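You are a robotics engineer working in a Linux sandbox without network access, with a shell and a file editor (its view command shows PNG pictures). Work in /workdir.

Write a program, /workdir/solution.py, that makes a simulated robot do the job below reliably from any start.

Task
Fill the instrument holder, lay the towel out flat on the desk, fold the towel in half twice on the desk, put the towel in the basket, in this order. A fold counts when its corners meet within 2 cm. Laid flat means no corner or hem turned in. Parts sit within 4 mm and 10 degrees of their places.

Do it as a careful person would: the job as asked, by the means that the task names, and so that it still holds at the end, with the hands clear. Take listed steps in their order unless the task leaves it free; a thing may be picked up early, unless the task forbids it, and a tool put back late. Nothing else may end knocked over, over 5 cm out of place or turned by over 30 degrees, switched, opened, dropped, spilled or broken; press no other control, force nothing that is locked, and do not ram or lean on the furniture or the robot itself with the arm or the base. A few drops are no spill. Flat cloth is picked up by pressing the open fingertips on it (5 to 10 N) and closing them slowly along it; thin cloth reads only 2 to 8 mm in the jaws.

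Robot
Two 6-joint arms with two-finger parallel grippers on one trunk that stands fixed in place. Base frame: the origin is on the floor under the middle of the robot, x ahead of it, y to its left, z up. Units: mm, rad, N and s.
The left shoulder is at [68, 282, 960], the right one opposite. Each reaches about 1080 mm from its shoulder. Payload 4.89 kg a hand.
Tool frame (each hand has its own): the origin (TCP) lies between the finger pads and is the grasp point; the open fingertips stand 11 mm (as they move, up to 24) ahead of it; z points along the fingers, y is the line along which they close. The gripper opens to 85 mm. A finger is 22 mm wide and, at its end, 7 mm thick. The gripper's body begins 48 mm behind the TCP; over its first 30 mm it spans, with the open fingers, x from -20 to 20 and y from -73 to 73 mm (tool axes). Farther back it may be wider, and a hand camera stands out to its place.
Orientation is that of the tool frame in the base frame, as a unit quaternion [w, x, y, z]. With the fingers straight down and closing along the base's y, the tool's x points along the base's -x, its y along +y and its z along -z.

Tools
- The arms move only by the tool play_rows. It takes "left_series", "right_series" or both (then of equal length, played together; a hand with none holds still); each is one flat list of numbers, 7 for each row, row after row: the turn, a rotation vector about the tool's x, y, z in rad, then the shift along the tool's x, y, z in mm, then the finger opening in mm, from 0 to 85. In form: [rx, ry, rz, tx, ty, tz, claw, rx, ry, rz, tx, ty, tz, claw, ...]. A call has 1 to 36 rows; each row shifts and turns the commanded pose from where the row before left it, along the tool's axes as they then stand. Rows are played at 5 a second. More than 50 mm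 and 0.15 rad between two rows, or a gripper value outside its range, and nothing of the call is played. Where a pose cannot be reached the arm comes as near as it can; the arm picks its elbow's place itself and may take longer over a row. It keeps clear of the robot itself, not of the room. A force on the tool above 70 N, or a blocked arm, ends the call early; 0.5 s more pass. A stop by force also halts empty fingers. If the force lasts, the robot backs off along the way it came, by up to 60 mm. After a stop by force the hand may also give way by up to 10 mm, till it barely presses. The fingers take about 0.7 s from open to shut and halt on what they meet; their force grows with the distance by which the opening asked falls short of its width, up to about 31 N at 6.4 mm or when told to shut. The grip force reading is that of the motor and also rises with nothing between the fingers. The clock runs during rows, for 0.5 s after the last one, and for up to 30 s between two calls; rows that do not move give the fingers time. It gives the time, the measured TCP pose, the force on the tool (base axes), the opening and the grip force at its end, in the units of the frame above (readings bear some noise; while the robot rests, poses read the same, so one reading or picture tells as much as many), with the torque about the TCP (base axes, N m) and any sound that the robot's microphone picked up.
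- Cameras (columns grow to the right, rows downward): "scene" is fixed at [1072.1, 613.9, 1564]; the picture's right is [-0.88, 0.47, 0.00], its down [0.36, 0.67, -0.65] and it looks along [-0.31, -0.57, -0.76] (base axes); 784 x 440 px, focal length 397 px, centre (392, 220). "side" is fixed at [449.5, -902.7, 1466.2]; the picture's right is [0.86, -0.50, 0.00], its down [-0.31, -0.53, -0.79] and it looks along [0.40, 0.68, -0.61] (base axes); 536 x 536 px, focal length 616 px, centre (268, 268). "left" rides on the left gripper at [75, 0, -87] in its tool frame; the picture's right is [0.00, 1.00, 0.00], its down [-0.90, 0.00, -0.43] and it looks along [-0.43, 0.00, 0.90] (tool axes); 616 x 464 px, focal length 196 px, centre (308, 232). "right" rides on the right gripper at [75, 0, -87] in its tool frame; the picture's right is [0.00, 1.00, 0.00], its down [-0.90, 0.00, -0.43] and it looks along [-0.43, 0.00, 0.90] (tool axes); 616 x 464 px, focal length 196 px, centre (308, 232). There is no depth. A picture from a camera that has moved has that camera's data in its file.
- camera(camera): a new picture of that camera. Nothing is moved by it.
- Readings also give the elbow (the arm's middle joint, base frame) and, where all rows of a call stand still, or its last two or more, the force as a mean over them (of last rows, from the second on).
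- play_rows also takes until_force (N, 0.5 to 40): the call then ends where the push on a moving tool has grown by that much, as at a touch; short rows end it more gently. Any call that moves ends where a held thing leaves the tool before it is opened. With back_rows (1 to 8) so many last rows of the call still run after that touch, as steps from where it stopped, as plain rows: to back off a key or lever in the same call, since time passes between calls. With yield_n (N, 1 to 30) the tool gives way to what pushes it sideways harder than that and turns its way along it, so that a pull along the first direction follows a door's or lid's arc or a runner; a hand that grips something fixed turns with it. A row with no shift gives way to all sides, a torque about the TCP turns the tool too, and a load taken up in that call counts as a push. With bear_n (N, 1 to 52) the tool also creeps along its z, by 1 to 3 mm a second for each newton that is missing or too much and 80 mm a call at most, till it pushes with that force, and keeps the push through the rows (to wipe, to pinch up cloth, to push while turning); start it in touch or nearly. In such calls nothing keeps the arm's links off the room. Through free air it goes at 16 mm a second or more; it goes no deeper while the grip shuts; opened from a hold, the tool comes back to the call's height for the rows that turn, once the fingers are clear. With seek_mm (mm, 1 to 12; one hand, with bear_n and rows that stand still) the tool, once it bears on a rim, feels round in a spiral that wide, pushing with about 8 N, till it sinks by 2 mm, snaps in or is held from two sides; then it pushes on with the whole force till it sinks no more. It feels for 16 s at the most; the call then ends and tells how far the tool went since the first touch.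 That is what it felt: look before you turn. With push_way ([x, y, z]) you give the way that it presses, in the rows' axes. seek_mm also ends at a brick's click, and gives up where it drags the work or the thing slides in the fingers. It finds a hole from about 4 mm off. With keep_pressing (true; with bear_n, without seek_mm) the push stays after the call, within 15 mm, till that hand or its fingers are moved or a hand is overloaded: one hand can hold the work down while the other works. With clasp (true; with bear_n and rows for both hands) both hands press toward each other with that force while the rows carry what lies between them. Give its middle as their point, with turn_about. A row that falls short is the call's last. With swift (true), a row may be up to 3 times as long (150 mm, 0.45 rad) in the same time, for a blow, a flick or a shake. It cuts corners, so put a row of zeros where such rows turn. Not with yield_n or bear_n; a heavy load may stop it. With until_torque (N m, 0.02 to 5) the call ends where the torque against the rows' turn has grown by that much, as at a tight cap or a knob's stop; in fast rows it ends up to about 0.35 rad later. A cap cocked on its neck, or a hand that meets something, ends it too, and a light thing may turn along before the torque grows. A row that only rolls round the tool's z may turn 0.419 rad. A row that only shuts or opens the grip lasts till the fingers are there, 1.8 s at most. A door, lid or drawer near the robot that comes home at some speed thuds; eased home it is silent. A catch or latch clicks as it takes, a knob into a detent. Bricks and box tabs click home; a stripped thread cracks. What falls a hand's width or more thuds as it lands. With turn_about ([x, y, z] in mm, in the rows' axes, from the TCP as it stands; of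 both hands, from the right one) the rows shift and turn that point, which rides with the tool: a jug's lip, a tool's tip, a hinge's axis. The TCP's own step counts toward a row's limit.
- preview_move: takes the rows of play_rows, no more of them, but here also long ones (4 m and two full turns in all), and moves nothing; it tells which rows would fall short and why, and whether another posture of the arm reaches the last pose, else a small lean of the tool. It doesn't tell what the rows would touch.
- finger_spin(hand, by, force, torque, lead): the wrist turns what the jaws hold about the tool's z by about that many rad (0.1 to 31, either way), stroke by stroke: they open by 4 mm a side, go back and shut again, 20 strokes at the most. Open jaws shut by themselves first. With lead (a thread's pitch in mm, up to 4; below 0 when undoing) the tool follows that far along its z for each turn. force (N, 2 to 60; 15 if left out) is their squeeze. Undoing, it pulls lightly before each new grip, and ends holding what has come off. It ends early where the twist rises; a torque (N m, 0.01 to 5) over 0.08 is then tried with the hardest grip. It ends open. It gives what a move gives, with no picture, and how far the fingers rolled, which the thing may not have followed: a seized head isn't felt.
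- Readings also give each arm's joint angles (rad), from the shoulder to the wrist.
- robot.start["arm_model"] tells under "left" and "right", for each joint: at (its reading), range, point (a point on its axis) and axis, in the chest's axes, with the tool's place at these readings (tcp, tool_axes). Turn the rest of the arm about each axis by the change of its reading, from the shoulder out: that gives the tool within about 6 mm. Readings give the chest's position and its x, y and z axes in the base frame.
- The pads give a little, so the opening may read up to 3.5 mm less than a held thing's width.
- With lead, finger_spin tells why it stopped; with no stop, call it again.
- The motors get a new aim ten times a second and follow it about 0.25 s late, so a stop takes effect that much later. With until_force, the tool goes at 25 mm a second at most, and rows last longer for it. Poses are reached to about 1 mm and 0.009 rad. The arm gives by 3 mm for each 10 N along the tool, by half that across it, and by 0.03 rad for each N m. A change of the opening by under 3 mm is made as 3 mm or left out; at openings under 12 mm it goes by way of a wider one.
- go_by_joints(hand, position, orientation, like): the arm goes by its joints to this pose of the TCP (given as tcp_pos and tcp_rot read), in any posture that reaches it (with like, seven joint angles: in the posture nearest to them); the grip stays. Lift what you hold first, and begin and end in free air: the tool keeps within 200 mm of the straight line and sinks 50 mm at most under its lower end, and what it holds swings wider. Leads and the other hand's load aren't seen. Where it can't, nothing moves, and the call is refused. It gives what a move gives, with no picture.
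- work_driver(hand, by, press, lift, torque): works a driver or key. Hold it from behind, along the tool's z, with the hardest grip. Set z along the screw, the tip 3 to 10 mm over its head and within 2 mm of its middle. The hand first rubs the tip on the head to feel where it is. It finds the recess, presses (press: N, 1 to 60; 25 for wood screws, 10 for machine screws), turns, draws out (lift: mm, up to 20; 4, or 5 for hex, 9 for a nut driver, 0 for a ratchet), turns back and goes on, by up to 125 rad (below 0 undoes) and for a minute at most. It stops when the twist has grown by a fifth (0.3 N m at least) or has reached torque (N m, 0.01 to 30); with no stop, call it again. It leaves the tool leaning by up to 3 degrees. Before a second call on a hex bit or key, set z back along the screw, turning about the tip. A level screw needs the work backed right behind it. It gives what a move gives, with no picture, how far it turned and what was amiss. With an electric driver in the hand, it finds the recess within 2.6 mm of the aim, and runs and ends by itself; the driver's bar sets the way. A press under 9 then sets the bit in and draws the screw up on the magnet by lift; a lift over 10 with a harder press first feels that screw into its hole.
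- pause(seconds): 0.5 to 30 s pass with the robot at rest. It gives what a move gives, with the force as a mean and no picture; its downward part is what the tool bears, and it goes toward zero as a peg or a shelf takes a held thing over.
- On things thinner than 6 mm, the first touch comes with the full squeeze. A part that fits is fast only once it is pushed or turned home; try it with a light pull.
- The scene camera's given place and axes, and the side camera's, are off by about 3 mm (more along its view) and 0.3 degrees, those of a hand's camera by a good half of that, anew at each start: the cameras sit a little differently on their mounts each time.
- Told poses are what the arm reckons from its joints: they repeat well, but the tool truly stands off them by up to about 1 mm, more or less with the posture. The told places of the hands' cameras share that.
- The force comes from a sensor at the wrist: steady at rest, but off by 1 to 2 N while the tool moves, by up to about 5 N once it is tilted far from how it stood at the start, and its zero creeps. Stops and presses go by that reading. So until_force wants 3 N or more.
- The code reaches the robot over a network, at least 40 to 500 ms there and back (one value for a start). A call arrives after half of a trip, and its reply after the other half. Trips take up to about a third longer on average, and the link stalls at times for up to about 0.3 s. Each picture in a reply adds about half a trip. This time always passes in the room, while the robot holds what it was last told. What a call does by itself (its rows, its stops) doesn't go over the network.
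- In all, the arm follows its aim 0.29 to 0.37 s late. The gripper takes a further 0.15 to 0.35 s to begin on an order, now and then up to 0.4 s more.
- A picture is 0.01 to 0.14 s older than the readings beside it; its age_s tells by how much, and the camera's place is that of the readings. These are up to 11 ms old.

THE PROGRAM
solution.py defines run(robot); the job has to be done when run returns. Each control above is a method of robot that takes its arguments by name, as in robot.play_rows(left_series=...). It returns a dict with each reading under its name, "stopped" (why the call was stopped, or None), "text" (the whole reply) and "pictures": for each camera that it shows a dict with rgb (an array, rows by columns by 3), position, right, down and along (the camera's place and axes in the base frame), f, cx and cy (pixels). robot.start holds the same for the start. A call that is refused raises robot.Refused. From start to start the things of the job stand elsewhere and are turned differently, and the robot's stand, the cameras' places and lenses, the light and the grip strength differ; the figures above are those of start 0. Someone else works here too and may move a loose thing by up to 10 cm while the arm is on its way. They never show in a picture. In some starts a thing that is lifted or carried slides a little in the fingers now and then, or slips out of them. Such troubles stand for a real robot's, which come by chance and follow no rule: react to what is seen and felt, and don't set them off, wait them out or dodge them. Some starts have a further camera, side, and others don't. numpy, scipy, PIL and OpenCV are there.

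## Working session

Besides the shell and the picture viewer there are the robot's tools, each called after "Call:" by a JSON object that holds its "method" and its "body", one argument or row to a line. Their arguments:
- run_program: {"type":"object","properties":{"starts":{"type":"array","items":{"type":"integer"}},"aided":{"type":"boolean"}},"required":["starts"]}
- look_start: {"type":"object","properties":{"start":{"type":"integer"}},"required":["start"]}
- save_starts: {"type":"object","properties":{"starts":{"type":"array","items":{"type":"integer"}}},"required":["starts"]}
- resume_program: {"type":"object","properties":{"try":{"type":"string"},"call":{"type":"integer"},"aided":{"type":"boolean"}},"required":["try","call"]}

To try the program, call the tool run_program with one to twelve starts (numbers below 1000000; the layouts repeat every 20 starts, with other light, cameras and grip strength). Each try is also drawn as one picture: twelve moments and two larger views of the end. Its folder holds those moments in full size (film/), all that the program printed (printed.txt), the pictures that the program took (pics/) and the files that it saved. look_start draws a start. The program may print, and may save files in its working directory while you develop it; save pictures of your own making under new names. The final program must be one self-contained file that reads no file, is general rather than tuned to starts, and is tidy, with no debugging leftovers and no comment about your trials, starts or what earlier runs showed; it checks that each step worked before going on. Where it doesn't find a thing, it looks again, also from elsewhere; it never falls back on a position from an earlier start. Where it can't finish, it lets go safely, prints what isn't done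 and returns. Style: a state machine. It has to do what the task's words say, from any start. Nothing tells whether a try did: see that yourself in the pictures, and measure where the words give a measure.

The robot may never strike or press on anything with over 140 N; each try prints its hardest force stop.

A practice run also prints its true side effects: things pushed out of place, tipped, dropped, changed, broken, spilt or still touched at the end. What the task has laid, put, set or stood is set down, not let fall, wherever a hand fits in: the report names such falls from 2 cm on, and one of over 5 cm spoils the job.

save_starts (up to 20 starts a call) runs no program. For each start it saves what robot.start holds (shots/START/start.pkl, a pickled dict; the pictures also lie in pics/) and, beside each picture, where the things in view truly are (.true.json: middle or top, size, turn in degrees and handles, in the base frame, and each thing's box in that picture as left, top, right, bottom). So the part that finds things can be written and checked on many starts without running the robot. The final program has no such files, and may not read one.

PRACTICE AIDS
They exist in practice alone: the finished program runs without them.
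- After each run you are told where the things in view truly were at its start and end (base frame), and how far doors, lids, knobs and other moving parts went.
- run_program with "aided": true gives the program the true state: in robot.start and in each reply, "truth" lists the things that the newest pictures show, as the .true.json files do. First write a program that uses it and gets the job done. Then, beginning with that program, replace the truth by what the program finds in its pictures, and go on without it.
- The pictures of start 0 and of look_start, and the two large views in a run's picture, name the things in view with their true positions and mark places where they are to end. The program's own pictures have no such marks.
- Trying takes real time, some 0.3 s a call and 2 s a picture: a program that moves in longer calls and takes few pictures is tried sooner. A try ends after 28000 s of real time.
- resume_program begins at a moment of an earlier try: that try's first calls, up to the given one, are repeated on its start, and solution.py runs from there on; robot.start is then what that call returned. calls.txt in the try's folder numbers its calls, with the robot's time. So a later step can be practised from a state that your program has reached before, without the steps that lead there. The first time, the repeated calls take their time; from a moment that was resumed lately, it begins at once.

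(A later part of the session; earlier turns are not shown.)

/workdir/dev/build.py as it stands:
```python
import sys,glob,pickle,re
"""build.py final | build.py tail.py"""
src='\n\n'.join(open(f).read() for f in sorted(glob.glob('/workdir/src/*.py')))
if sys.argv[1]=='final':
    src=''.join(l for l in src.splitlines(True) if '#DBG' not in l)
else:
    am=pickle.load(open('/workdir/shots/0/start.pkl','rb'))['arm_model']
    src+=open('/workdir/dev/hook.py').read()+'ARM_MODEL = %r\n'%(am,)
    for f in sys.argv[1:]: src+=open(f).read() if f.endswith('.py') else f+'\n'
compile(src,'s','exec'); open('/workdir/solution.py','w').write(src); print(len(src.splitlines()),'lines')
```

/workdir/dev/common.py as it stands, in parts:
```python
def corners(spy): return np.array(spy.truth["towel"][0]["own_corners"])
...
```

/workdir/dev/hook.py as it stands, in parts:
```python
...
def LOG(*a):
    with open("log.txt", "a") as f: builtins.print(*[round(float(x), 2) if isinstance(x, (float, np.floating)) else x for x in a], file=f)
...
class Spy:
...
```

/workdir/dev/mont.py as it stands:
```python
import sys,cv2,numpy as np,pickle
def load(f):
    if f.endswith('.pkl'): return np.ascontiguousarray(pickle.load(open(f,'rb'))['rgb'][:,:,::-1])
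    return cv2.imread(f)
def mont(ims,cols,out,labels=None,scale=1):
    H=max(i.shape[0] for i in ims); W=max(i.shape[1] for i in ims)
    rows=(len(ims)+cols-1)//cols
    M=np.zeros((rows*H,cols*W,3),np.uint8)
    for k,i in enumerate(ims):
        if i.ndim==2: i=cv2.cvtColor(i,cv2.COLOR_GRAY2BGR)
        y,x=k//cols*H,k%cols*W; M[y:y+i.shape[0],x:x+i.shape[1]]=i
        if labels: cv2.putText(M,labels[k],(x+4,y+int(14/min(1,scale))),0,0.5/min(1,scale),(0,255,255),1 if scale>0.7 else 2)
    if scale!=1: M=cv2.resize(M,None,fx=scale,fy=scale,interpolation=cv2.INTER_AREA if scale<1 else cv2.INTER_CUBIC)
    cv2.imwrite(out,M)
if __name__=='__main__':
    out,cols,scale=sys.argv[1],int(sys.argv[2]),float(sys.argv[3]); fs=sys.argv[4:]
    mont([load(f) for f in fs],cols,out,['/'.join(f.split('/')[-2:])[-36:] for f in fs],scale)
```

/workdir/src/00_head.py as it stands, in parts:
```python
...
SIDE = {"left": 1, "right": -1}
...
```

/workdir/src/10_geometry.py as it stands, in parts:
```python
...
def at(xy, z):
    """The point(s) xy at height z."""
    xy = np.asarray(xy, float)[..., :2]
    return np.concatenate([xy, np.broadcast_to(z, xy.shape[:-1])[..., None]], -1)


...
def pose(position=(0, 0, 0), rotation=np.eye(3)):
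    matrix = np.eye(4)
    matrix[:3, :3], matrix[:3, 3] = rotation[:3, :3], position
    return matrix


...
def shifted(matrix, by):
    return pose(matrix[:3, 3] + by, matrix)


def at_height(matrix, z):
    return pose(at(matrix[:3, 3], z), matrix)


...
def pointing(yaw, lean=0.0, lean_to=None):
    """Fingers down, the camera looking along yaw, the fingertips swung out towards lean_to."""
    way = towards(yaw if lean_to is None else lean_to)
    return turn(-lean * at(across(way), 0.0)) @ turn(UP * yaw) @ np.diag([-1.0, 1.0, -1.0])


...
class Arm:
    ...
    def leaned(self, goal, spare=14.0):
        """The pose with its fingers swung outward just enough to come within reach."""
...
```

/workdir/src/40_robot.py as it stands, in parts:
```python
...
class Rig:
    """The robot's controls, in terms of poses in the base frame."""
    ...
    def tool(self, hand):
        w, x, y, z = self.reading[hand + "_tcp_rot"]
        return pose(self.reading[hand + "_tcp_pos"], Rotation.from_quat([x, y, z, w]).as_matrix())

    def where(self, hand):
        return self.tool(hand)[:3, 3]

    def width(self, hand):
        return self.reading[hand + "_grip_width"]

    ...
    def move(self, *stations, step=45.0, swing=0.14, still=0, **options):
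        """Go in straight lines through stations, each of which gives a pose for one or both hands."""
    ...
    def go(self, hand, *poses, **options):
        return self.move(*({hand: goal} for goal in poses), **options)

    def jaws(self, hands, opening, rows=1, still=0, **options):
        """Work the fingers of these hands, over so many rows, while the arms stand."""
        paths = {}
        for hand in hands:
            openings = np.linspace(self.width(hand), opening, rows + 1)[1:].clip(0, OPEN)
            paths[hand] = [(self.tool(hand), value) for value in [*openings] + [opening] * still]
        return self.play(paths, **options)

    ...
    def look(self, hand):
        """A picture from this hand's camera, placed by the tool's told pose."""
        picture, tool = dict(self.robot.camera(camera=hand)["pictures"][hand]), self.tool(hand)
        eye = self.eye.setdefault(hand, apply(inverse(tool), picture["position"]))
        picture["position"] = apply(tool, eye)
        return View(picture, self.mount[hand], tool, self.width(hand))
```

View /workdir/v/a.png

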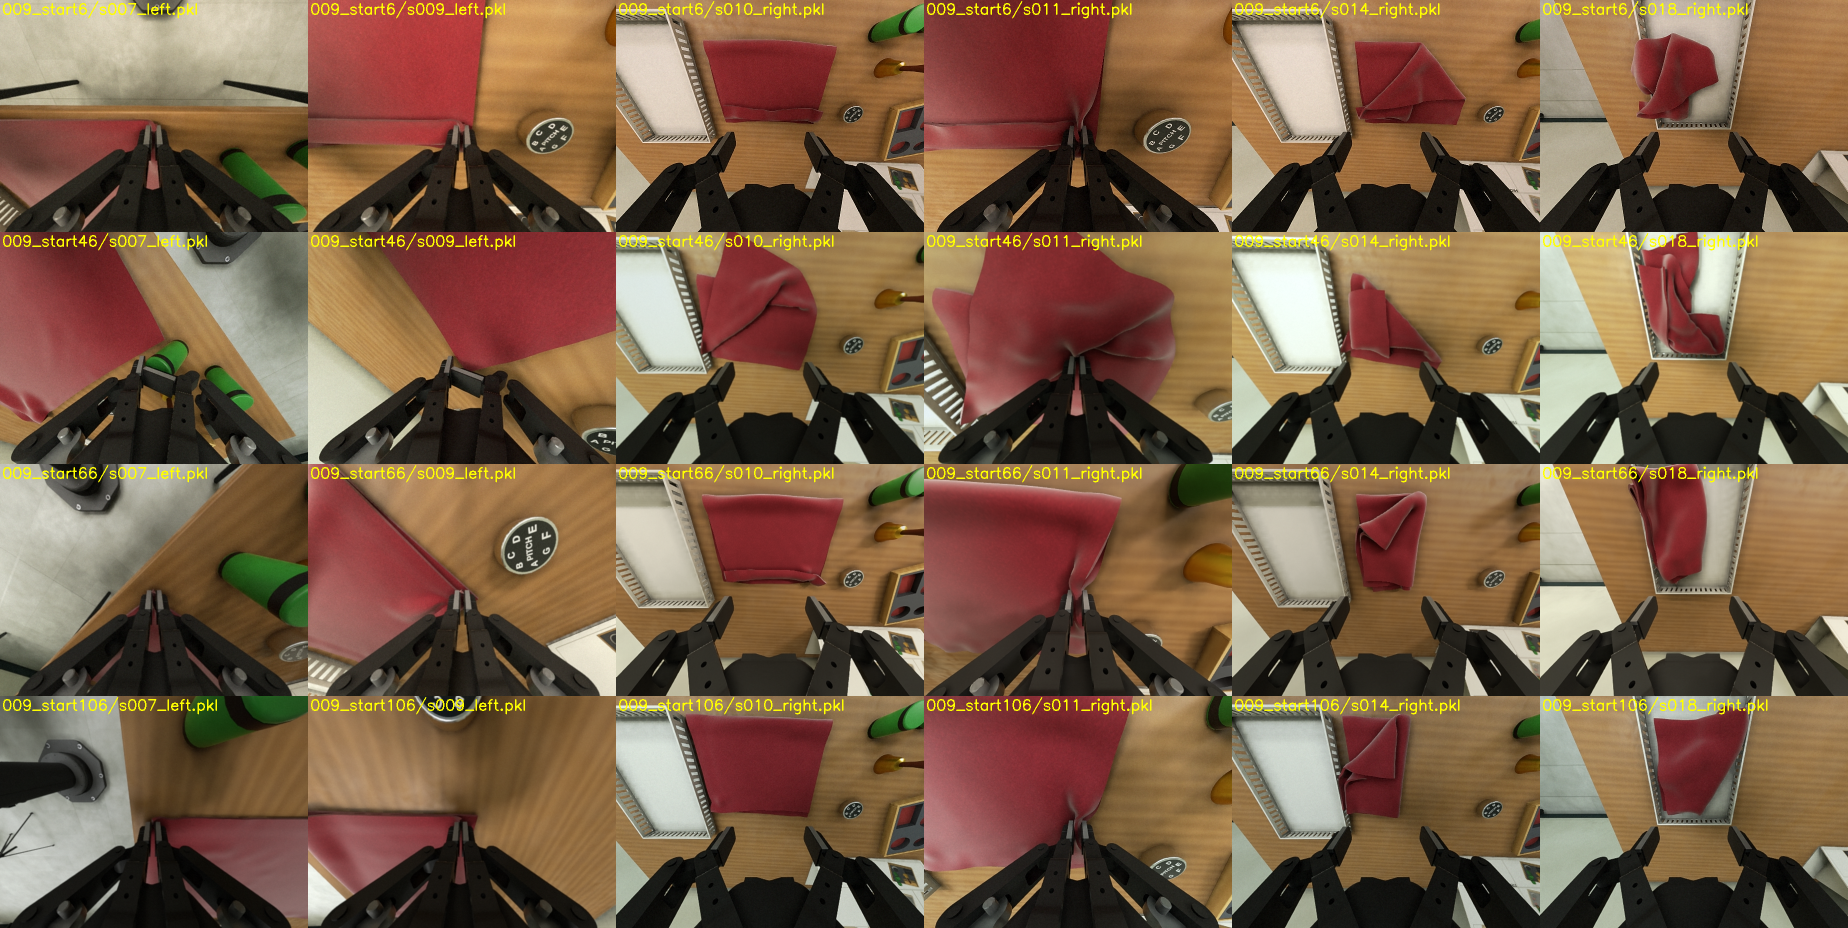

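```bash
cd /workdir && cut -c1-150 runs/009_start106/log.txt | sed -n '22,36p'; cut -c1-150 runs/009_start46/log.txt | sed -n '22,28p'; grep -A3 "^#24 " runs/009_start46/texts.txt | cut -c1-600; python3 - <<'E'
exec(open('/workdir/dev/lib.py').read())
a=[load(f'runs/009_start106/{n}.pkl') for n in ('s006_left','s010_right','s007_left','s009_left')]
mont([a[0][130:370,150:470],a[1][10:250,140:460],a[2][130:370,150:470],a[3][130:370,150:470]],2,'v/a.png',scale=2)
E
```

```text
  #21 snap s006_left ([[606.0, -285.0, 749.0], [609.0, 11.0, 748.0], [1052.0, 12.0, 751.0], [1060.0, -270.0, 749.0]], 0.97, 756.0)
  #22 play_ t=71.2 rt=173 25  L [619.2, -3.2, 789.8] F[0.2, -0.8, 0.6] w30.3 R [617.0, -271.8, 790.4] F[0.1, -0.1, 0.3] w30.0 
  #23 play_ t=73.6 rt=176 5 {'until_force': 4} L [619.2, -2.8, 766.1] F[-0.8, 0.0, 2.3] w30.0 stopped in row 4 (left hand): the force on the tool chan
  #24 play_ t=82.1 rt=196 6 {'bear_n': 6, 'push_way': [-0.0, -0.0, 1.0]} L [618.9, -3.0, 766.5] F[-0.05, 0.36, 6.04] w4.8 
  #25 play_ t=84.4 rt=202 6 {'until_force': 4} R [616.8, -272.2, 766.4] F[0.7, 0.0, 2.6] w30.0 stopped in row 5 (right hand): the force on the tool ch
  #26 play_ t=89.0 rt=212 6 {'bear_n': 6, 'push_way': [-0.0, -0.0, 1.0]} R [617.1, -271.5, 767.2] F[1.35, 0.92, 5.85] w3.3 
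  #27 snap s007_left ([[617.0, -287.0, 746.0], [619.0, 11.0, 748.0], [1055.0, 9.0, 745.0], [1042.0, -283.0, 747.0]], 0.95, 757.0)
  #28 play_ t=94.2 rt=225 17  L [638.9, -2.0, 961.3] F[-0.1, -1.0, 0.0] w2.1 R [635.4, -272.2, 959.8] F[0.2, 0.6, -0.3] w3.3 
  #29 snap s008_left ([[635.0, -288.0, 938.0], [639.0, 12.0, 942.0], [880.0, -14.0, 745.0], [853.0, -305.0, 747.0]], 0.55, 947.0)
  #30 play_ t=99.5 rt=248 18  L [860.5, -26.7, 775.6] F[0.09, -0.9, 0.67] w2.1 R [833.3, -291.4, 775.8] F[0.05, 0.15, 2.22] w3.3 
  #31 snap s009_left ([[833.0, -307.0, 754.0], [861.0, -12.0, 756.0], [884.0, -14.0, 744.0], [862.0, -296.0, 749.0]], 0.5, 765.0)
  #32 play_ t=102.3 rt=257 3  L [860.4, -26.6, 775.6] F[0.13, -0.32, -0.04] w30.3 R [833.0, -291.6, 774.7] F[0.21, -0.03, 0.95] w30.3 
  #33 play_ t=104.2 rt=261 4  L [866.2, -26.5, 835.6] F[-0.7, 0.7, -0.2] w30.3 R [838.1, -291.1, 834.9] F[0.5, -0.4, -1.0] w30.3 
  #34 play_ t=107.7 rt=264 12  L [602.0, 152.2, 1000.2] F[0.6, 0.3, 0.0] w84.9 R [809.3, -129.8, 929.2] F[-0.1, -0.2, -0.4] w85.2 
  #35 snap s010_right ([[860.0, -305.0, 753.0], [865.0, -13.0, 750.0], [884.0, -13.0, 745.0], [862.0, -302.0, 744.0]], 0.51, 760.0)
  #21 snap s006_left ([[604.0, -197.0, 750.0], [683.0, 88.0, 745.0], [1072.0, 13.0, 746.0], [1052.0, -274.0, 743.0]], 0.93, 765.0)
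  #22 play_ t=59.1 rt=162 19  L [695.6, 75.0, 796.3] F[0.0, 0.4, 16.4] w50.4 R [615.8, -185.1, 791.0] F[-0.3, -0.3, 0.6] w44.4 
  #23 play_ t=60.2 rt=164 6 {'until_force': 4} L [696.8, 74.8, 799.0] F[0.4, -0.1, 8.6] w49.6 stopped in row 1 (left hand): the force on the tool chan
  #24 play_ t=78.6 rt=182 6 {'bear_n': 6, 'push_way': [-0.0, -0.0, 0.9999999999999999]} L [695.5, 74.9, 807.0] F[-0.04, -0.59, 5.65] w32.0 
  #25 play_ t=80.7 rt=186 6 {'until_force': 4} R [615.9, -185.2, 765.6] F[-0.4, -0.4, 2.4] w44.4 stopped in row 5 (right hand): the force on the tool 
  #26 play_ t=89.1 rt=204 6 {'bear_n': 6, 'push_way': [-0.0, -0.0, 0.9999999999999999]} R [617.1, -184.7, 767.5] F[1.21, 0.32, 6.13] w3.2 
  #27 snap s007_left ([[616.0, -183.0, 756.0], [668.0, 76.0, 745.0], [1072.0, 13.0, 746.0], [1047.0, -276.0, 743.0]], 0.94, 762.0)
#24 clock: 78.6
left_tcp_pos: [695.5, 74.9, 807.0]
left_tcp_rot: [0.0, -0.385, 0.923, -0.001]
left_force: [-0.3, -0.1, 5.2]
```

View /workdir/v/a.png

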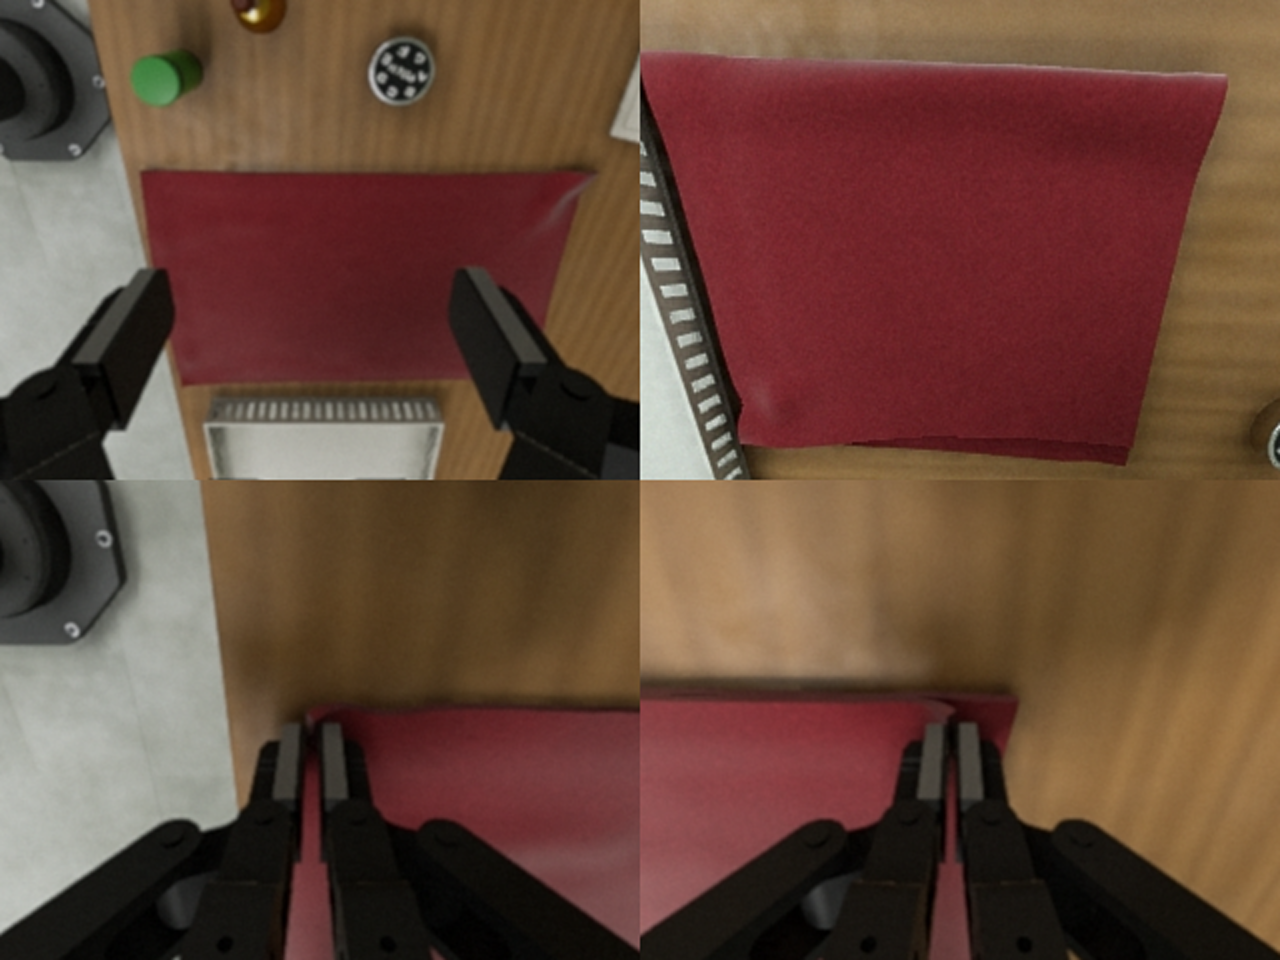

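```bash
cd /workdir
cat >> dev/common.py <<'E'
RUN = int(os.getcwd().split("/")[-1].split("_")[0])
def pinch2(rig, goals, w, force=6, high=830):
    for h in goals: rig.claw[h] = w
    rig.move({h: at_height(g, high) for h, g in goals.items()}, {h: at_height(g, 785) for h, g in goals.items()})
    for h, g in goals.items():
        rig.go(h, at_height(g, 740), step=10, until_force=3.5)
        rig.jaws([h], 0, rows=3, still=2, bear_n=force, push_way=[float(v) for v in -g[2, :3]])
def letgo(rig, hands, w=30, away=(0, 0, 60)):
    rig.jaws(hands, w, rows=1, still=2)
    rig.move({h: shifted(rig.tool(h), away) for h in hands}, step=20)
E
cat > dev/e4.py <<'E'
def run(robot):
    spy = Spy(robot); rig = spy.rig = Rig(spy)
    d, w, tilt = [(18, 26, 0), (13, 24, 0), (25, 30, 0), (18, 26, 0.15)][RUN % 4]
    rig.look("left"); C = corners(spy); near = {"left": 1, "right": 0}
    for cycle in range(4):
        s = 1 if cycle % 2 == 0 else -1
        R = lambda h, t: pointing(-1.57 * SIDE[h], t, 0)
        G = {h: pose(C[near[h]] + (s * (d - w / 2 - 23 * tilt), -13 * SIDE[h], 0), R(h, s * tilt)) for h in SIDE}
        pinch2(rig, G, w, 6 if s > 0 else 4, 860 if cycle == 0 else 830); w0 = [rig.width(h) for h in SIDE]
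        mv = lambda dx, z: {h: rig.arms[h].leaned(at_height(pose(G[h][:3, 3] + (s * dx, 0, 0), R(h, 0)), 763 + z)) for h in SIDE}
        rig.move(mv(10, 30), mv(60, 80), mv(110, 95), mv(160, 70), mv(200, 35), mv(215, 12), step=25, still=2)
        rig.look("left"); H = corners(spy); T = {h: rig.where(h) for h in SIDE}; w1 = [rig.width(h) for h in SIDE]
        letgo(rig, list(SIDE), 16, (s * 10, 0, 70)); rig.look("left"); C = corners(spy)
        for i, h in enumerate(SIDE): LOG("REL", d, tilt, s, h, w0[i], w1[i], "held", (H[near[h]] - T[h]) * (s, SIDE[h], 1), "after", (C[near[h]] - at(T[h], 740)) * (s, SIDE[h], 1))
E
python3 dev/build.py dev/common.py dev/e4.py
```

```text
781 lines
```

Call:
{"method": "resume_program", "body": {
  "try": "009_start106",
  "call": 21,
  "aided": true
}}

```text
start 106: the program ran to its end; ended at 184 s after 41 calls; force stops 0; side effects: none; picture: runs/010_start106/film.png
truly, at the start (base frame, mm): instrument holder middle [908.0, 352.0, 751.0], turned 17.0 degrees; tone block middle [703.0, 457.0, 758.0], turned -16.0 degrees; cowbell middle [732.0, 333.0, 755.0], turned -97.0 degrees; pitch pipe middle [852.0, 105.0, 752.0], turned 155.0 degrees; hand bell middle [734.0, 156.0, 786.0], turned 105.0 degrees; tube shaker middle [647.0, 198.0, 775.0], turned 69.0 degrees; tube shaker middle [664.0, 104.0, 775.0], turned 94.0 degrees; towel middle [769.0, -125.0, 764.0], its own corners [[826.0, -143.0, 743.0], [880.0, -45.0, 749.0], [773.0, -32.0, 746.0], [612.0, -228.0, 757.0]], 24% lying open; desk top [940.0, -50.0, 740.0], turned -90.0 degrees; basket top [790.0, -420.0, 744.0], turned -90.0 degrees
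truly, at the end (base frame, mm): instrument holder middle [908.0, 352.0, 751.0], turned 17.0 degrees; tone block middle [703.0, 457.0, 758.0], turned -16.0 degrees; cowbell middle [732.0, 333.0, 755.0], turned -97.0 degrees; pitch pipe middle [852.0, 105.0, 752.0], turned 155.0 degrees; hand bell middle [734.0, 156.0, 786.0], turned 105.0 degrees; tube shaker middle [647.0, 198.0, 775.0], turned 69.0 degrees; tube shaker middle [664.0, 104.0, 775.0], turned 94.0 degrees; towel middle [826.0, -136.0, 743.0], its own corners [[607.0, -283.0, 744.0], [598.0, 10.0, 746.0], [1049.0, 16.0, 744.0], [1051.0, -278.0, 747.0]], 99% lying open; desk top [940.0, -50.0, 740.0], turned -90.0 degrees; basket top [790.0, -420.0, 744.0], turned -90.0 degrees; basket middle [790.0, -420.0, 760.0], turned -90.0 degrees
```

```bash
cd /workdir; grep -h REL runs/010*/log.txt; tail -3 runs/010*/log.txt | cut -c1-150
```

```text
REL 25 0 1 left 3.6 2.7 held [ -0.1  13.9 -20.3] after [-0.1 12.9  9. ]
REL 25 0 1 right 3.6 3.6 held [  0.1  13.8 -18.8] after [43.1  1.8  9. ]
REL 25 0 -1 left 2.7 2.4 held [ -0.4  12.5 -15.9] after [12.6 11.5  7. ]
REL 25 0 -1 right 3.6 3.3 held [ -0.1  14.1 -10.4] after [35.9 24.1  5. ]
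REL 25 0 1 left 3.3 3.3 held [  0.6   4.7 -10.4] after [14.6 13.7 10. ]
REL 25 0 1 right 4.5 4.5 held [ -1.1  10.1 -24.8] after [36.9  2.1 13. ]
REL 25 0 -1 left 3.6 3.3 held [ -0.1  12.3 -13.5] after [13.9 13.3  6. ]
REL 25 0 -1 right 3.6 3.3 held [ -0.3  11.4 -11.7] after [41.7 22.4  4. ]
  #41 snap s009_left ([[607.0, -283.0, 744.0], [598.0, 10.0, 746.0], [1049.0, 16.0, 744.0], [1051.0, -278.0, 747.0]], 0.99, 750.0)
REL 25 0 -1 left 3.6 3.3 held [ -0.1  12.3 -13.5] after [13.9 13.3  6. ]
REL 25 0 -1 right 3.6 3.3 held [ -0.3  11.4 -11.7] after [41.7 22.4  4. ]
```

Call:
{"method": "resume_program", "body": {
  "try": "009_start106",
  "call": 21,
  "aided": true
}}

```text
start 106: the program ran to its end; ended at 178 s after 41 calls; force stops 0; side effects: none; picture: runs/011_start106/film.png
truly, at the start (base frame, mm): instrument holder middle [908.0, 352.0, 751.0], turned 17.0 degrees; tone block middle [703.0, 457.0, 758.0], turned -16.0 degrees; cowbell middle [732.0, 333.0, 755.0], turned -97.0 degrees; pitch pipe middle [852.0, 105.0, 752.0], turned 155.0 degrees; hand bell middle [734.0, 156.0, 786.0], turned 105.0 degrees; tube shaker middle [647.0, 198.0, 775.0], turned 69.0 degrees; tube shaker middle [664.0, 104.0, 775.0], turned 94.0 degrees; towel middle [769.0, -125.0, 764.0], its own corners [[826.0, -143.0, 743.0], [880.0, -45.0, 749.0], [773.0, -32.0, 746.0], [612.0, -228.0, 757.0]], 24% lying open; desk top [940.0, -50.0, 740.0], turned -90.0 degrees; basket top [790.0, -420.0, 744.0], turned -90.0 degrees
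truly, at the end (base frame, mm): instrument holder middle [908.0, 352.0, 751.0], turned 17.0 degrees; tone block middle [703.0, 457.0, 758.0], turned -16.0 degrees; cowbell middle [732.0, 333.0, 755.0], turned -97.0 degrees; pitch pipe middle [852.0, 105.0, 752.0], turned 155.0 degrees; hand bell middle [734.0, 156.0, 786.0], turned 105.0 degrees; tube shaker middle [647.0, 198.0, 775.0], turned 69.0 degrees; tube shaker middle [664.0, 104.0, 775.0], turned 94.0 degrees; towel middle [684.0, -164.0, 752.0], its own corners [[566.0, -268.0, 717.0], [598.0, 19.0, 748.0], [765.0, -95.0, 748.0], [583.0, -282.0, 740.0]], 44% lying open; desk top [940.0, -50.0, 740.0], turned -90.0 degrees; basket top [790.0, -420.0, 744.0], turned -90.0 degrees; basket middle [790.0, -420.0, 760.0], turned -90.0 degrees
```

Call:
{"method": "resume_program", "body": {
  "try": "009_start106",
  "call": 21,
  "aided": true
}}

```text
start 106: the program ran to its end; ended at 175 s after 41 calls; force stops 0; side effects: none; picture: runs/012_start106/film.png
truly, at the start (base frame, mm): instrument holder middle [908.0, 352.0, 751.0], turned 17.0 degrees; tone block middle [703.0, 457.0, 758.0], turned -16.0 degrees; cowbell middle [732.0, 333.0, 755.0], turned -97.0 degrees; pitch pipe middle [852.0, 105.0, 752.0], turned 155.0 degrees; hand bell middle [734.0, 156.0, 786.0], turned 105.0 degrees; tube shaker middle [647.0, 198.0, 775.0], turned 69.0 degrees; tube shaker middle [664.0, 104.0, 775.0], turned 94.0 degrees; towel middle [769.0, -125.0, 764.0], its own corners [[826.0, -143.0, 743.0], [880.0, -45.0, 749.0], [773.0, -32.0, 746.0], [612.0, -228.0, 757.0]], 24% lying open; desk top [940.0, -50.0, 740.0], turned -90.0 degrees; basket top [790.0, -420.0, 744.0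], turned -90.0 degrees
truly, at the end (base frame, mm): instrument holder middle [908.0, 352.0, 751.0], turned 17.0 degrees; tone block middle [703.0, 457.0, 758.0], turned -16.0 degrees; cowbell middle [732.0, 333.0, 755.0], turned -97.0 degrees; pitch pipe middle [852.0, 105.0, 752.0], turned 155.0 degrees; hand bell middle [734.0, 156.0, 786.0], turned 105.0 degrees; tube shaker middle [647.0, 198.0, 775.0], turned 69.0 degrees; tube shaker middle [664.0, 104.0, 775.0], turned 94.0 degrees; towel middle [808.0, -135.0, 743.0], its own corners [[568.0, -269.0, 745.0], [592.0, 18.0, 745.0], [1047.0, 1.0, 744.0], [1018.0, -294.0, 746.0]], 99% lying open; desk top [940.0, -50.0, 740.0], turned -90.0 degrees; basket top [790.0, -420.0, 744.0], turned -90.0 degrees; basket middle [790.0, -420.0, 760.0], turned -90.0 degrees
```

Call:
{"method": "resume_program", "body": {
  "try": "009_start106",
  "call": 21,
  "aided": true
}}

```text
start 106: the program ran to its end; ended at 181 s after 41 calls; force stops 0; side effects: none; picture: runs/013_start106/film.png
truly, at the start (base frame, mm): instrument holder middle [908.0, 352.0, 751.0], turned 17.0 degrees; tone block middle [703.0, 457.0, 758.0], turned -16.0 degrees; cowbell middle [732.0, 333.0, 755.0], turned -97.0 degrees; pitch pipe middle [852.0, 105.0, 752.0], turned 155.0 degrees; hand bell middle [734.0, 156.0, 786.0], turned 105.0 degrees; tube shaker middle [647.0, 198.0, 775.0], turned 69.0 degrees; tube shaker middle [664.0, 104.0, 775.0], turned 94.0 degrees; towel middle [769.0, -125.0, 764.0], its own corners [[826.0, -143.0, 743.0], [880.0, -45.0, 749.0], [773.0, -32.0, 746.0], [612.0, -228.0, 757.0]], 24% lying open; desk top [940.0, -50.0, 740.0], turned -90.0 degrees; basket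 top [790.0, -420.0, 744.0], turned -90.0 degrees
truly, at the end (base frame, mm): instrument holder middle [908.0, 352.0, 751.0], turned 17.0 degrees; tone block middle [703.0, 457.0, 758.0], turned -16.0 degrees; cowbell middle [732.0, 333.0, 755.0], turned -97.0 degrees; pitch pipe middle [852.0, 105.0, 752.0], turned 155.0 degrees; hand bell middle [734.0, 156.0, 786.0], turned 105.0 degrees; tube shaker middle [647.0, 198.0, 775.0], turned 69.0 degrees; tube shaker middle [664.0, 104.0, 775.0], turned 94.0 degrees; towel middle [715.0, -164.0, 728.0], its own corners [[568.0, -287.0, 614.0], [565.0, -1.0, 651.0], [946.0, -37.0, 744.0], [906.0, -312.0, 764.0]], 78% lying open; desk top [940.0, -50.0, 740.0], turned -90.0 degrees; basket top [790.0, -420.0, 744.0], turned -90.0 degrees; basket middle [790.0, -420.0, 760.0], turned -90.0 degrees
```

```bash
cd /workdir; grep -h REL runs/01[123]*/log.txt
```

```text
REL 18 0.15 1 left 3.3 2.7 held [ 0.5  8.  -7.2] after [12.5 12.  11. ]
REL 18 0.15 1 right 5.1 3.3 held [  0.9  13.6 -20.6] after [ 6.9 11.6  9. ]
REL 18 0.15 -1 left 2.7 2.7 held [ -0.1  12.5 -10. ] after [15.9 16.5  4. ]
REL 18 0.15 -1 right 7.5 4.5 held [ -1.1  13.5 -18. ] after [30.9  6.5  4. ]
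REL 18 0.15 1 left 8.1 2.7 held [  0.2  13.  -19.3] after [ 4.2 12.   3. ]
REL 18 0.15 1 right 4.8 3.3 held [ -0.4  14.  -24.2] after [-2.4 15.  17. ]
REL 18 0.15 -1 left 2.7 2.7 held [  0.4  11.  -12.1] after [12.4 20.   8. ]
REL 18 0.15 -1 right 8.4 3.9 held [-0.9  9.8 -8.9] after [ 13.1   2.8 -23. ]
REL 18 0 1 left 2.7 2.4 held [ -0.1  13.5 -14. ] after [ 5.9 14.5 10. ]
REL 18 0 1 right 2.7 2.4 held [ -0.1  12.  -25.7] after [-5.1 12.   9. ]
REL 18 0 -1 left 3.3 2.7 held [ -0.5  11.6 -13.2] after [14.5 15.6  8. ]
REL 18 0 -1 right 2.7 2.7 held [ -0.1   9.2 -11. ] after [14.9  8.2  5. ]
REL 18 0 1 left 2.7 2.7 held [ -0.2  12.5 -12.7] after [ 9.8 12.5 11. ]
REL 18 0 1 right 8.4 0.0 held [  2.3   6.6 -26. ] after [-3.7  7.6 10. ]
REL 18 0 -1 left 2.7 2.7 held [ -0.   12.5 -12. ] after [19.  15.5  5. ]
REL 18 0 -1 right 6.3 3.6 held [ -0.    7.7 -11.8] after [14.   7.7  5. ]
REL 13 0 1 left 0.0 0.0 held [-186.7  -69.3  -28.3] after [-186.7  -69.3    7. ]
REL 13 0 1 right 2.4 2.1 held [ -0.4  11.8 -25.7] after [-2.4 11.8  9. ]
REL 13 0 -1 left 0.0 0.0 held [-201.9   26.1  -25.3] after [-201.9   26.1    9. ]
REL 13 0 -1 right 8.7 2.7 held [  0.3   9.4 -22.9] after [9.3 8.4 8. ]
REL 13 0 1 left 2.1 2.1 held [  1.   11.9 -18.5] after [ 5.  12.9 12. ]
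REL 13 0 1 right 0.0 0.0 held [-124.8   35.   -30. ] after [-124.8   36.     4. ]
REL 13 0 -1 left 2.1 2.1 held [ -0.1  10.6 -17.1] after [ 46.9  69.6 -91. ]
REL 13 0 -1 right 5.7 3.3 held [  2.2  11.5 -40.4] after [-111.8   -0.5 -127. ]
```

```bash
cd /workdir && sed -n 1,24p runs/010*/log.txt | cut -c1-165; python3 dev/mont.py v/a.png 3 0.8 runs/010*/s00{3,5,7}_left.pkl; grep -A22 "^#9 " runs/010*/texts.txt | tail -8 | cut -c1-400;  grep -A22 "^#6 " runs/010*/texts.txt | tail -6 | cut -c1-400
```

```text
  #1 snap s001_left ([[606.0, -285.0, 749.0], [609.0, 11.0, 748.0], [1052.0, 12.0, 751.0], [1060.0, -270.0, 749.0]], 0.97, 756.0)
  #2 play_ t=71.8 rt=4 25  L [619.6, -3.3, 784.8] F[0.8, 0.0, 0.8] w30.3 R [616.8, -271.9, 785.3] F[0.1, 0.5, 0.1] w30.0 
  #3 play_ t=74.0 rt=7 5 {'until_force': 3.5} L [619.1, -2.8, 766.2] F[-0.6, -0.1, 2.9] w30.3 stopped in row 4 (left hand): the force on the tool changed by as much 
  #4 play_ t=82.0 rt=19 5 {'bear_n': 6, 'push_way': [-0.0, -0.0, 1.0]} L [618.8, -3.0, 766.6] F[-1.05, 1.23, 6.03] w3.9 
  #5 play_ t=84.1 rt=23 5 {'until_force': 3.5} R [617.6, -270.9, 766.4] F[-0.5, 0.3, 2.4] w30.0 stopped in row 4 (right hand): the force on the tool changed by as mu
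  #6 play_ t=88.0 rt=31 5 {'bear_n': 6, 'push_way': [-0.0, -0.0, 1.0]} R [617.5, -271.2, 766.6] F[2.03, 0.35, 6.31] w3.6 
  #7 play_ t=92.7 rt=44 18  L [834.1, -1.9, 774.3] F[-0.05, -0.61, 0.38] w2.7 R [830.9, -272.2, 772.8] F[-0.74, 1.2, 2.43] w3.6 
  #8 snap s002_left ([[831.0, -286.0, 754.0], [834.0, 12.0, 754.0], [1053.0, 12.0, 749.0], [1051.0, -278.0, 747.0]], 0.7, 763.0)
  #9 play_ t=95.6 rt=52 3  L [834.1, -1.9, 774.5] F[0.06, 0.19, -0.13] w15.9 R [830.8, -272.3, 772.1] F[-0.39, 0.4, 2.31] w16.5 
  #10 play_ t=97.5 rt=56 4  L [844.2, -1.9, 844.3] F[0.0, -0.6, 0.0] w15.9 R [841.3, -272.8, 842.0] F[-0.6, 0.0, -0.8] w16.5 
  #11 snap s003_left ([[874.0, -274.0, 749.0], [834.0, 11.0, 749.0], [1053.0, 12.0, 748.0], [1051.0, -278.0, 747.0]], 0.7, 758.0)
REL 25 0 1 left 3.6 2.7 held [ -0.1  13.9 -20.3] after [-0.1 12.9  9. ]
REL 25 0 1 right 3.6 3.6 held [  0.1  13.8 -18.8] after [43.1  1.8  9. ]
  #12 play_ t=99.8 rt=58 3  L [824.5, -1.8, 784.9] F[-0.1, 0.4, -0.7] w30.0 R [863.1, -260.7, 784.5] F[0.8, -0.6, 0.8] w30.3 
  #13 play_ t=101.8 rt=62 5 {'until_force': 3.5} L [824.2, -2.1, 768.9] F[0.6, -0.1, 2.2] w30.0 stopped in row 3 (left hand): the force on the tool changed by as muc
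  #14 play_ t=105.3 rt=71 5 {'bear_n': 4, 'push_way': [-0.0, -0.0, 1.0]} L [823.4, -2.9, 772.9] F[-1.01, -0.32, 5.12] w3.3 
  #15 play_ t=107.3 rt=76 5 {'until_force': 3.5} R [863.4, -260.7, 769.5] F[0.0, 0.0, 2.4] w30.3 stopped in row 3 (right hand): the force on the tool changed by as m
  #16 play_ t=114.8 rt=95 5 {'bear_n': 4, 'push_way': [-0.0, -0.0, 1.0]} R [863.6, -260.6, 769.7] F[-0.57, -0.17, 3.95] w3.6 
  #17 play_ t=119.5 rt=108 18  L [609.6, -2.5, 773.9] F[0.76, -0.59, 1.0] w2.4 R [648.9, -260.9, 774.4] F[0.86, -0.01, 0.92] w3.3 
  #18 snap s004_left ([[649.0, -275.0, 764.0], [610.0, 10.0, 758.0], [1053.0, 13.0, 745.0], [1051.0, -278.0, 747.0]], 0.95, 769.0)
  #19 play_ t=122.1 rt=114 3  L [609.5, -2.3, 773.4] F[0.58, -0.32, 0.58] w15.6 R [648.9, -260.9, 774.0] F[0.61, -0.07, 0.5] w15.9 
  #20 play_ t=124.0 rt=119 4  L [598.9, -2.1, 843.2] F[0.7, 0.6, -0.7] w15.6 R [638.5, -261.0, 843.8] F[0.4, -0.4, -0.3] w16.5 
  #21 snap s005_left ([[613.0, -285.0, 745.0], [597.0, 9.0, 747.0], [1053.0, 13.0, 745.0], [1051.0, -278.0, 747.0]], 0.98, 750.0)
REL 25 0 -1 left 2.7 2.4 held [ -0.4  12.5 -15.9] after [12.6 11.5  7. ]
right_grip_width: 16.5
right_finger_force: 0.0
right_joint angles: [0.019, 0.922, 0.0, 1.192, 2.112, 1.576, -1.55]
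right_elbow: [398.2, -405.8, 1217.1]
left joints allow a turn about the tool's z of: [1.745, -4.189]
right joints allow a turn about the tool's z of: [4.538, -1.396]
chest position: [0.0, -0.1, 960.0]
chest axes: [[1.0, 0.0, 0.0], [0.0, 1.0, 0.0], [0.0, 0.0, 1.0]]
right_joint angles: [0.024, 0.555, 0.0, 1.941, 2.501, 1.566, -1.545]
right_elbow: [284.0, -408.0, 1321.1]
right joints allow a turn about the tool's z of: [4.538, -1.396]
chest position: [-0.1, 0.0, 960.0]
chest axes: [[1.0, 0.0, 0.0002], [0.0, 1.0, -0.0001], [-0.0002, 0.0001, 1.0]]
#7 clock: 92.7
```

View /workdir/v/a.png

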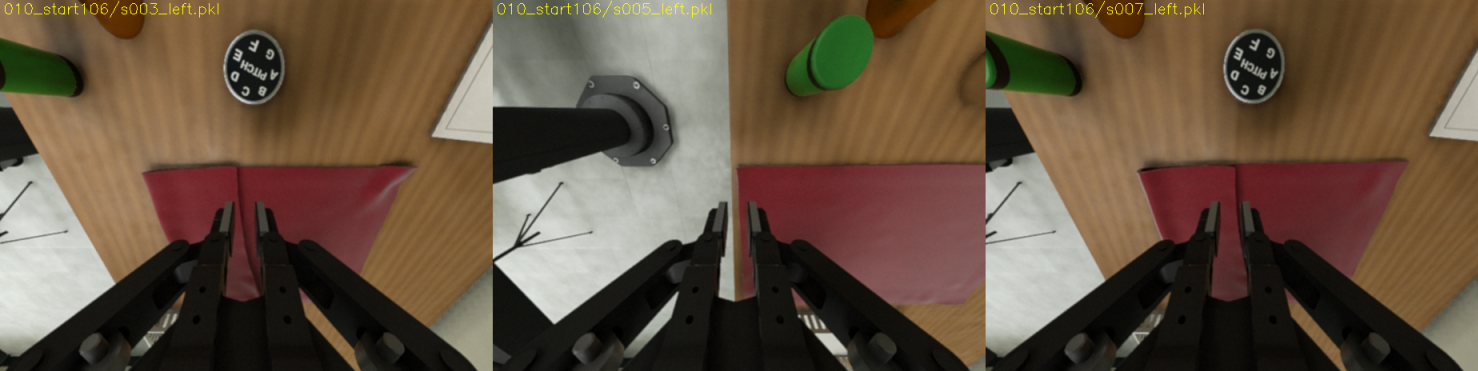

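```bash
cd /workdir
cat > dev/e5.py <<'E'
def run(robot):
    spy = Spy(robot); rig = spy.rig = Rig(spy); h = "right"; A = rig.arms[h]
    rig.look(h); S = [corners(spy)]
    def report(name):
        rig.look(h); C = corners(spy); LOG("RES", name, "w", rig.width(h), *at(C - S[0], C[:, 2] - 740)); S[0] = C
    def slide(p, yaw, w, force, by, turn_by=0):
        rig.claw[h] = w; g = pose(at(p, 790), pointing(yaw))
        rig.go(h, at_height(g, 830), g); rig.go(h, at_height(g, 740), step=10, until_force=3)
        g = rig.tool(h); rig.go(h, pose(g[:3, 3] + at(by, 0), pointing(yaw + turn_by)), step=5, swing=0.07, bear_n=force)
        rig.go(h, at_height(rig.tool(h), 850))
    slide(S[0][1, :2] + (-15, -18), 1.57, 0, 3, (15, 0)); report("corner slide +15x 3N")
    slide((760, -155), 0, 80, 8, (0, 30)); report("centre slide +30y 8N")
    slide((760, -130), 0, 80, 8, (0, 0), 0.4); report("turn")
    slide((760, -130), 0.4, 80, 3, (0, 0), -0.4); report("turn back 3N")
    for d, w, tilt in [(25, 32, 0.2), (35, 44, 0.15), (22, 32, 0.0), (20, 30, 0.3)]:
        C = S[0]; edge = max(C[1, 1], C[2, 1]); x = min(C[1, 0], C[2, 0]) - 13
        G = pose((x, edge - (d - w / 2) + 23 * tilt, 0), pointing(0, tilt, -1.57))
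        pinch2(rig, {h: G}, w); LOG("RES pinched", d, w, tilt, rig.width(h), rig.where(h))
        rig.go(h, at_height(shifted(G, (0, -15, 0)), 810), step=20, still=2); report("lifted")
        rig.go(h, at_height(G, 775), step=20); letgo(rig, [h], 24, (0, 10, 70)); S[0] = C; report("back")
E
python3 dev/build.py dev/common.py dev/e5.py
```

```text
787 lines
```

Call:
{"method": "resume_program", "body": {
  "try": "009_start106",
  "call": 35,
  "aided": true
}}

```text
start 106: the program ran to its end; ended at 214 s after 57 calls; force stops 0; side effects: none; picture: runs/014_start106/film.png
truly, at the start (base frame, mm): instrument holder middle [908.0, 352.0, 751.0], turned 17.0 degrees; tone block middle [703.0, 457.0, 758.0], turned -16.0 degrees; cowbell middle [732.0, 333.0, 755.0], turned -97.0 degrees; pitch pipe middle [852.0, 105.0, 752.0], turned 155.0 degrees; hand bell middle [734.0, 156.0, 786.0], turned 105.0 degrees; tube shaker middle [647.0, 198.0, 775.0], turned 69.0 degrees; tube shaker middle [664.0, 104.0, 775.0], turned 94.0 degrees; towel middle [769.0, -125.0, 764.0], its own corners [[826.0, -143.0, 743.0], [880.0, -45.0, 749.0], [773.0, -32.0, 746.0], [612.0, -228.0, 757.0]], 24% lying open; desk top [940.0, -50.0, 740.0], turned -90.0 degrees; basket top [790.0, -420.0, 744.0], turned -90.0 degrees
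truly, at the end (base frame, mm): instrument holder middle [908.0, 352.0, 751.0], turned 17.0 degrees; tone block middle [703.0, 457.0, 758.0], turned -16.0 degrees; cowbell middle [732.0, 333.0, 755.0], turned -97.0 degrees; pitch pipe middle [852.0, 105.0, 752.0], turned 155.0 degrees; hand bell middle [734.0, 156.0, 786.0], turned 105.0 degrees; tube shaker middle [647.0, 198.0, 775.0], turned 69.0 degrees; tube shaker middle [664.0, 104.0, 775.0], turned 94.0 degrees; towel middle [775.0, -102.0, 746.0], its own corners [[897.0, -231.0, 748.0], [858.0, 56.0, 760.0], [883.0, 51.0, 747.0], [894.0, -236.0, 743.0]], 50% lying open; desk top [940.0, -50.0, 740.0], turned -90.0 degrees; basket top [790.0, -420.0, 744.0], turned -90.0 degrees; leaflet middle [1164.0, 251.0, 873.0], turned -93.0 degrees
```

```bash
cd /workdir; head -1 runs/014*/log.txt; grep -h RES runs/014*/log.txt;  python3 dev/mont.py v/a.png 4 0.6 runs/014*/s0{02,03,04,05,06,08,10,12}_right.pkl
```

```text
  #1 snap s001_right ([[860.0, -305.0, 753.0], [865.0, -13.0, 750.0], [884.0, -13.0, 745.0], [862.0, -302.0, 744.0]], 0.51, 760.0)
RES corner slide +15x 3N w 0.0 [-1. -1. 12.] [12. -1. 11.] [12. -2.  5.] [ 0. -1.  4.]
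RES centre slide +30y 8N w 80.1 [-2. 24.  9.] [ 2. 20. 11.] [ 2. 20.  5.] [-4. 22.  4.]
RES turn w 80.1 [36. 28.  9.] [-35.  21.  11.] [-35.  24.   5.] [34. 27.  3.]
RES turn back 3N w 80.1 [-16. -10.   9.] [13. -2. 10.] [13. -3.  5.] [-15. -10.   3.]
RES pinched 25 32 0.2 4.8 [843.5  19.6 768.3]
RES lifted w 4.5 [6. 7. 9.] [ -2. -19.  63.] [ -5. -14.  60.] [5. 7. 3.]
RES back w 23.7 [7. 8. 9.] [ 3.  7. 20.] [ 2.  5. 13.] [5. 7. 3.]
RES pinched 35 44 0.15 7.5 [847.2  22.8 768.8]
RES lifted w 6.0 [ 9. 15.  8.] [ -2. -24.  74.] [  0. -24.  62.] [ 8. 13.  3.]
RES back w 24.0 [ 9. 16.  8.] [ 0. 18. 17.] [ 3. 12.  7.] [ 8. 13.  3.]
RES pinched 22 32 0.0 2.7 [847.8  43.7 769. ]
RES lifted w 2.7 [4. 9. 8.] [ -5. -21.  58.] [ 1. 10.  7.] [4. 8. 3.]
RES back w 23.7 [4. 9. 8.] [-2.  6. 20.] [2. 8. 7.] [4. 8. 3.]
RES pinched 20 30 0.3 0.0 [844.9  55.4 829.1]
RES lifted w 0.0 [0. 0. 8.] [ 0.  0. 20.] [0. 0. 7.] [0. 0. 3.]
RES back w 24.0 [0. 0. 8.] [ 0.  0. 20.] [0. 0. 7.] [0. 0. 3.]
```

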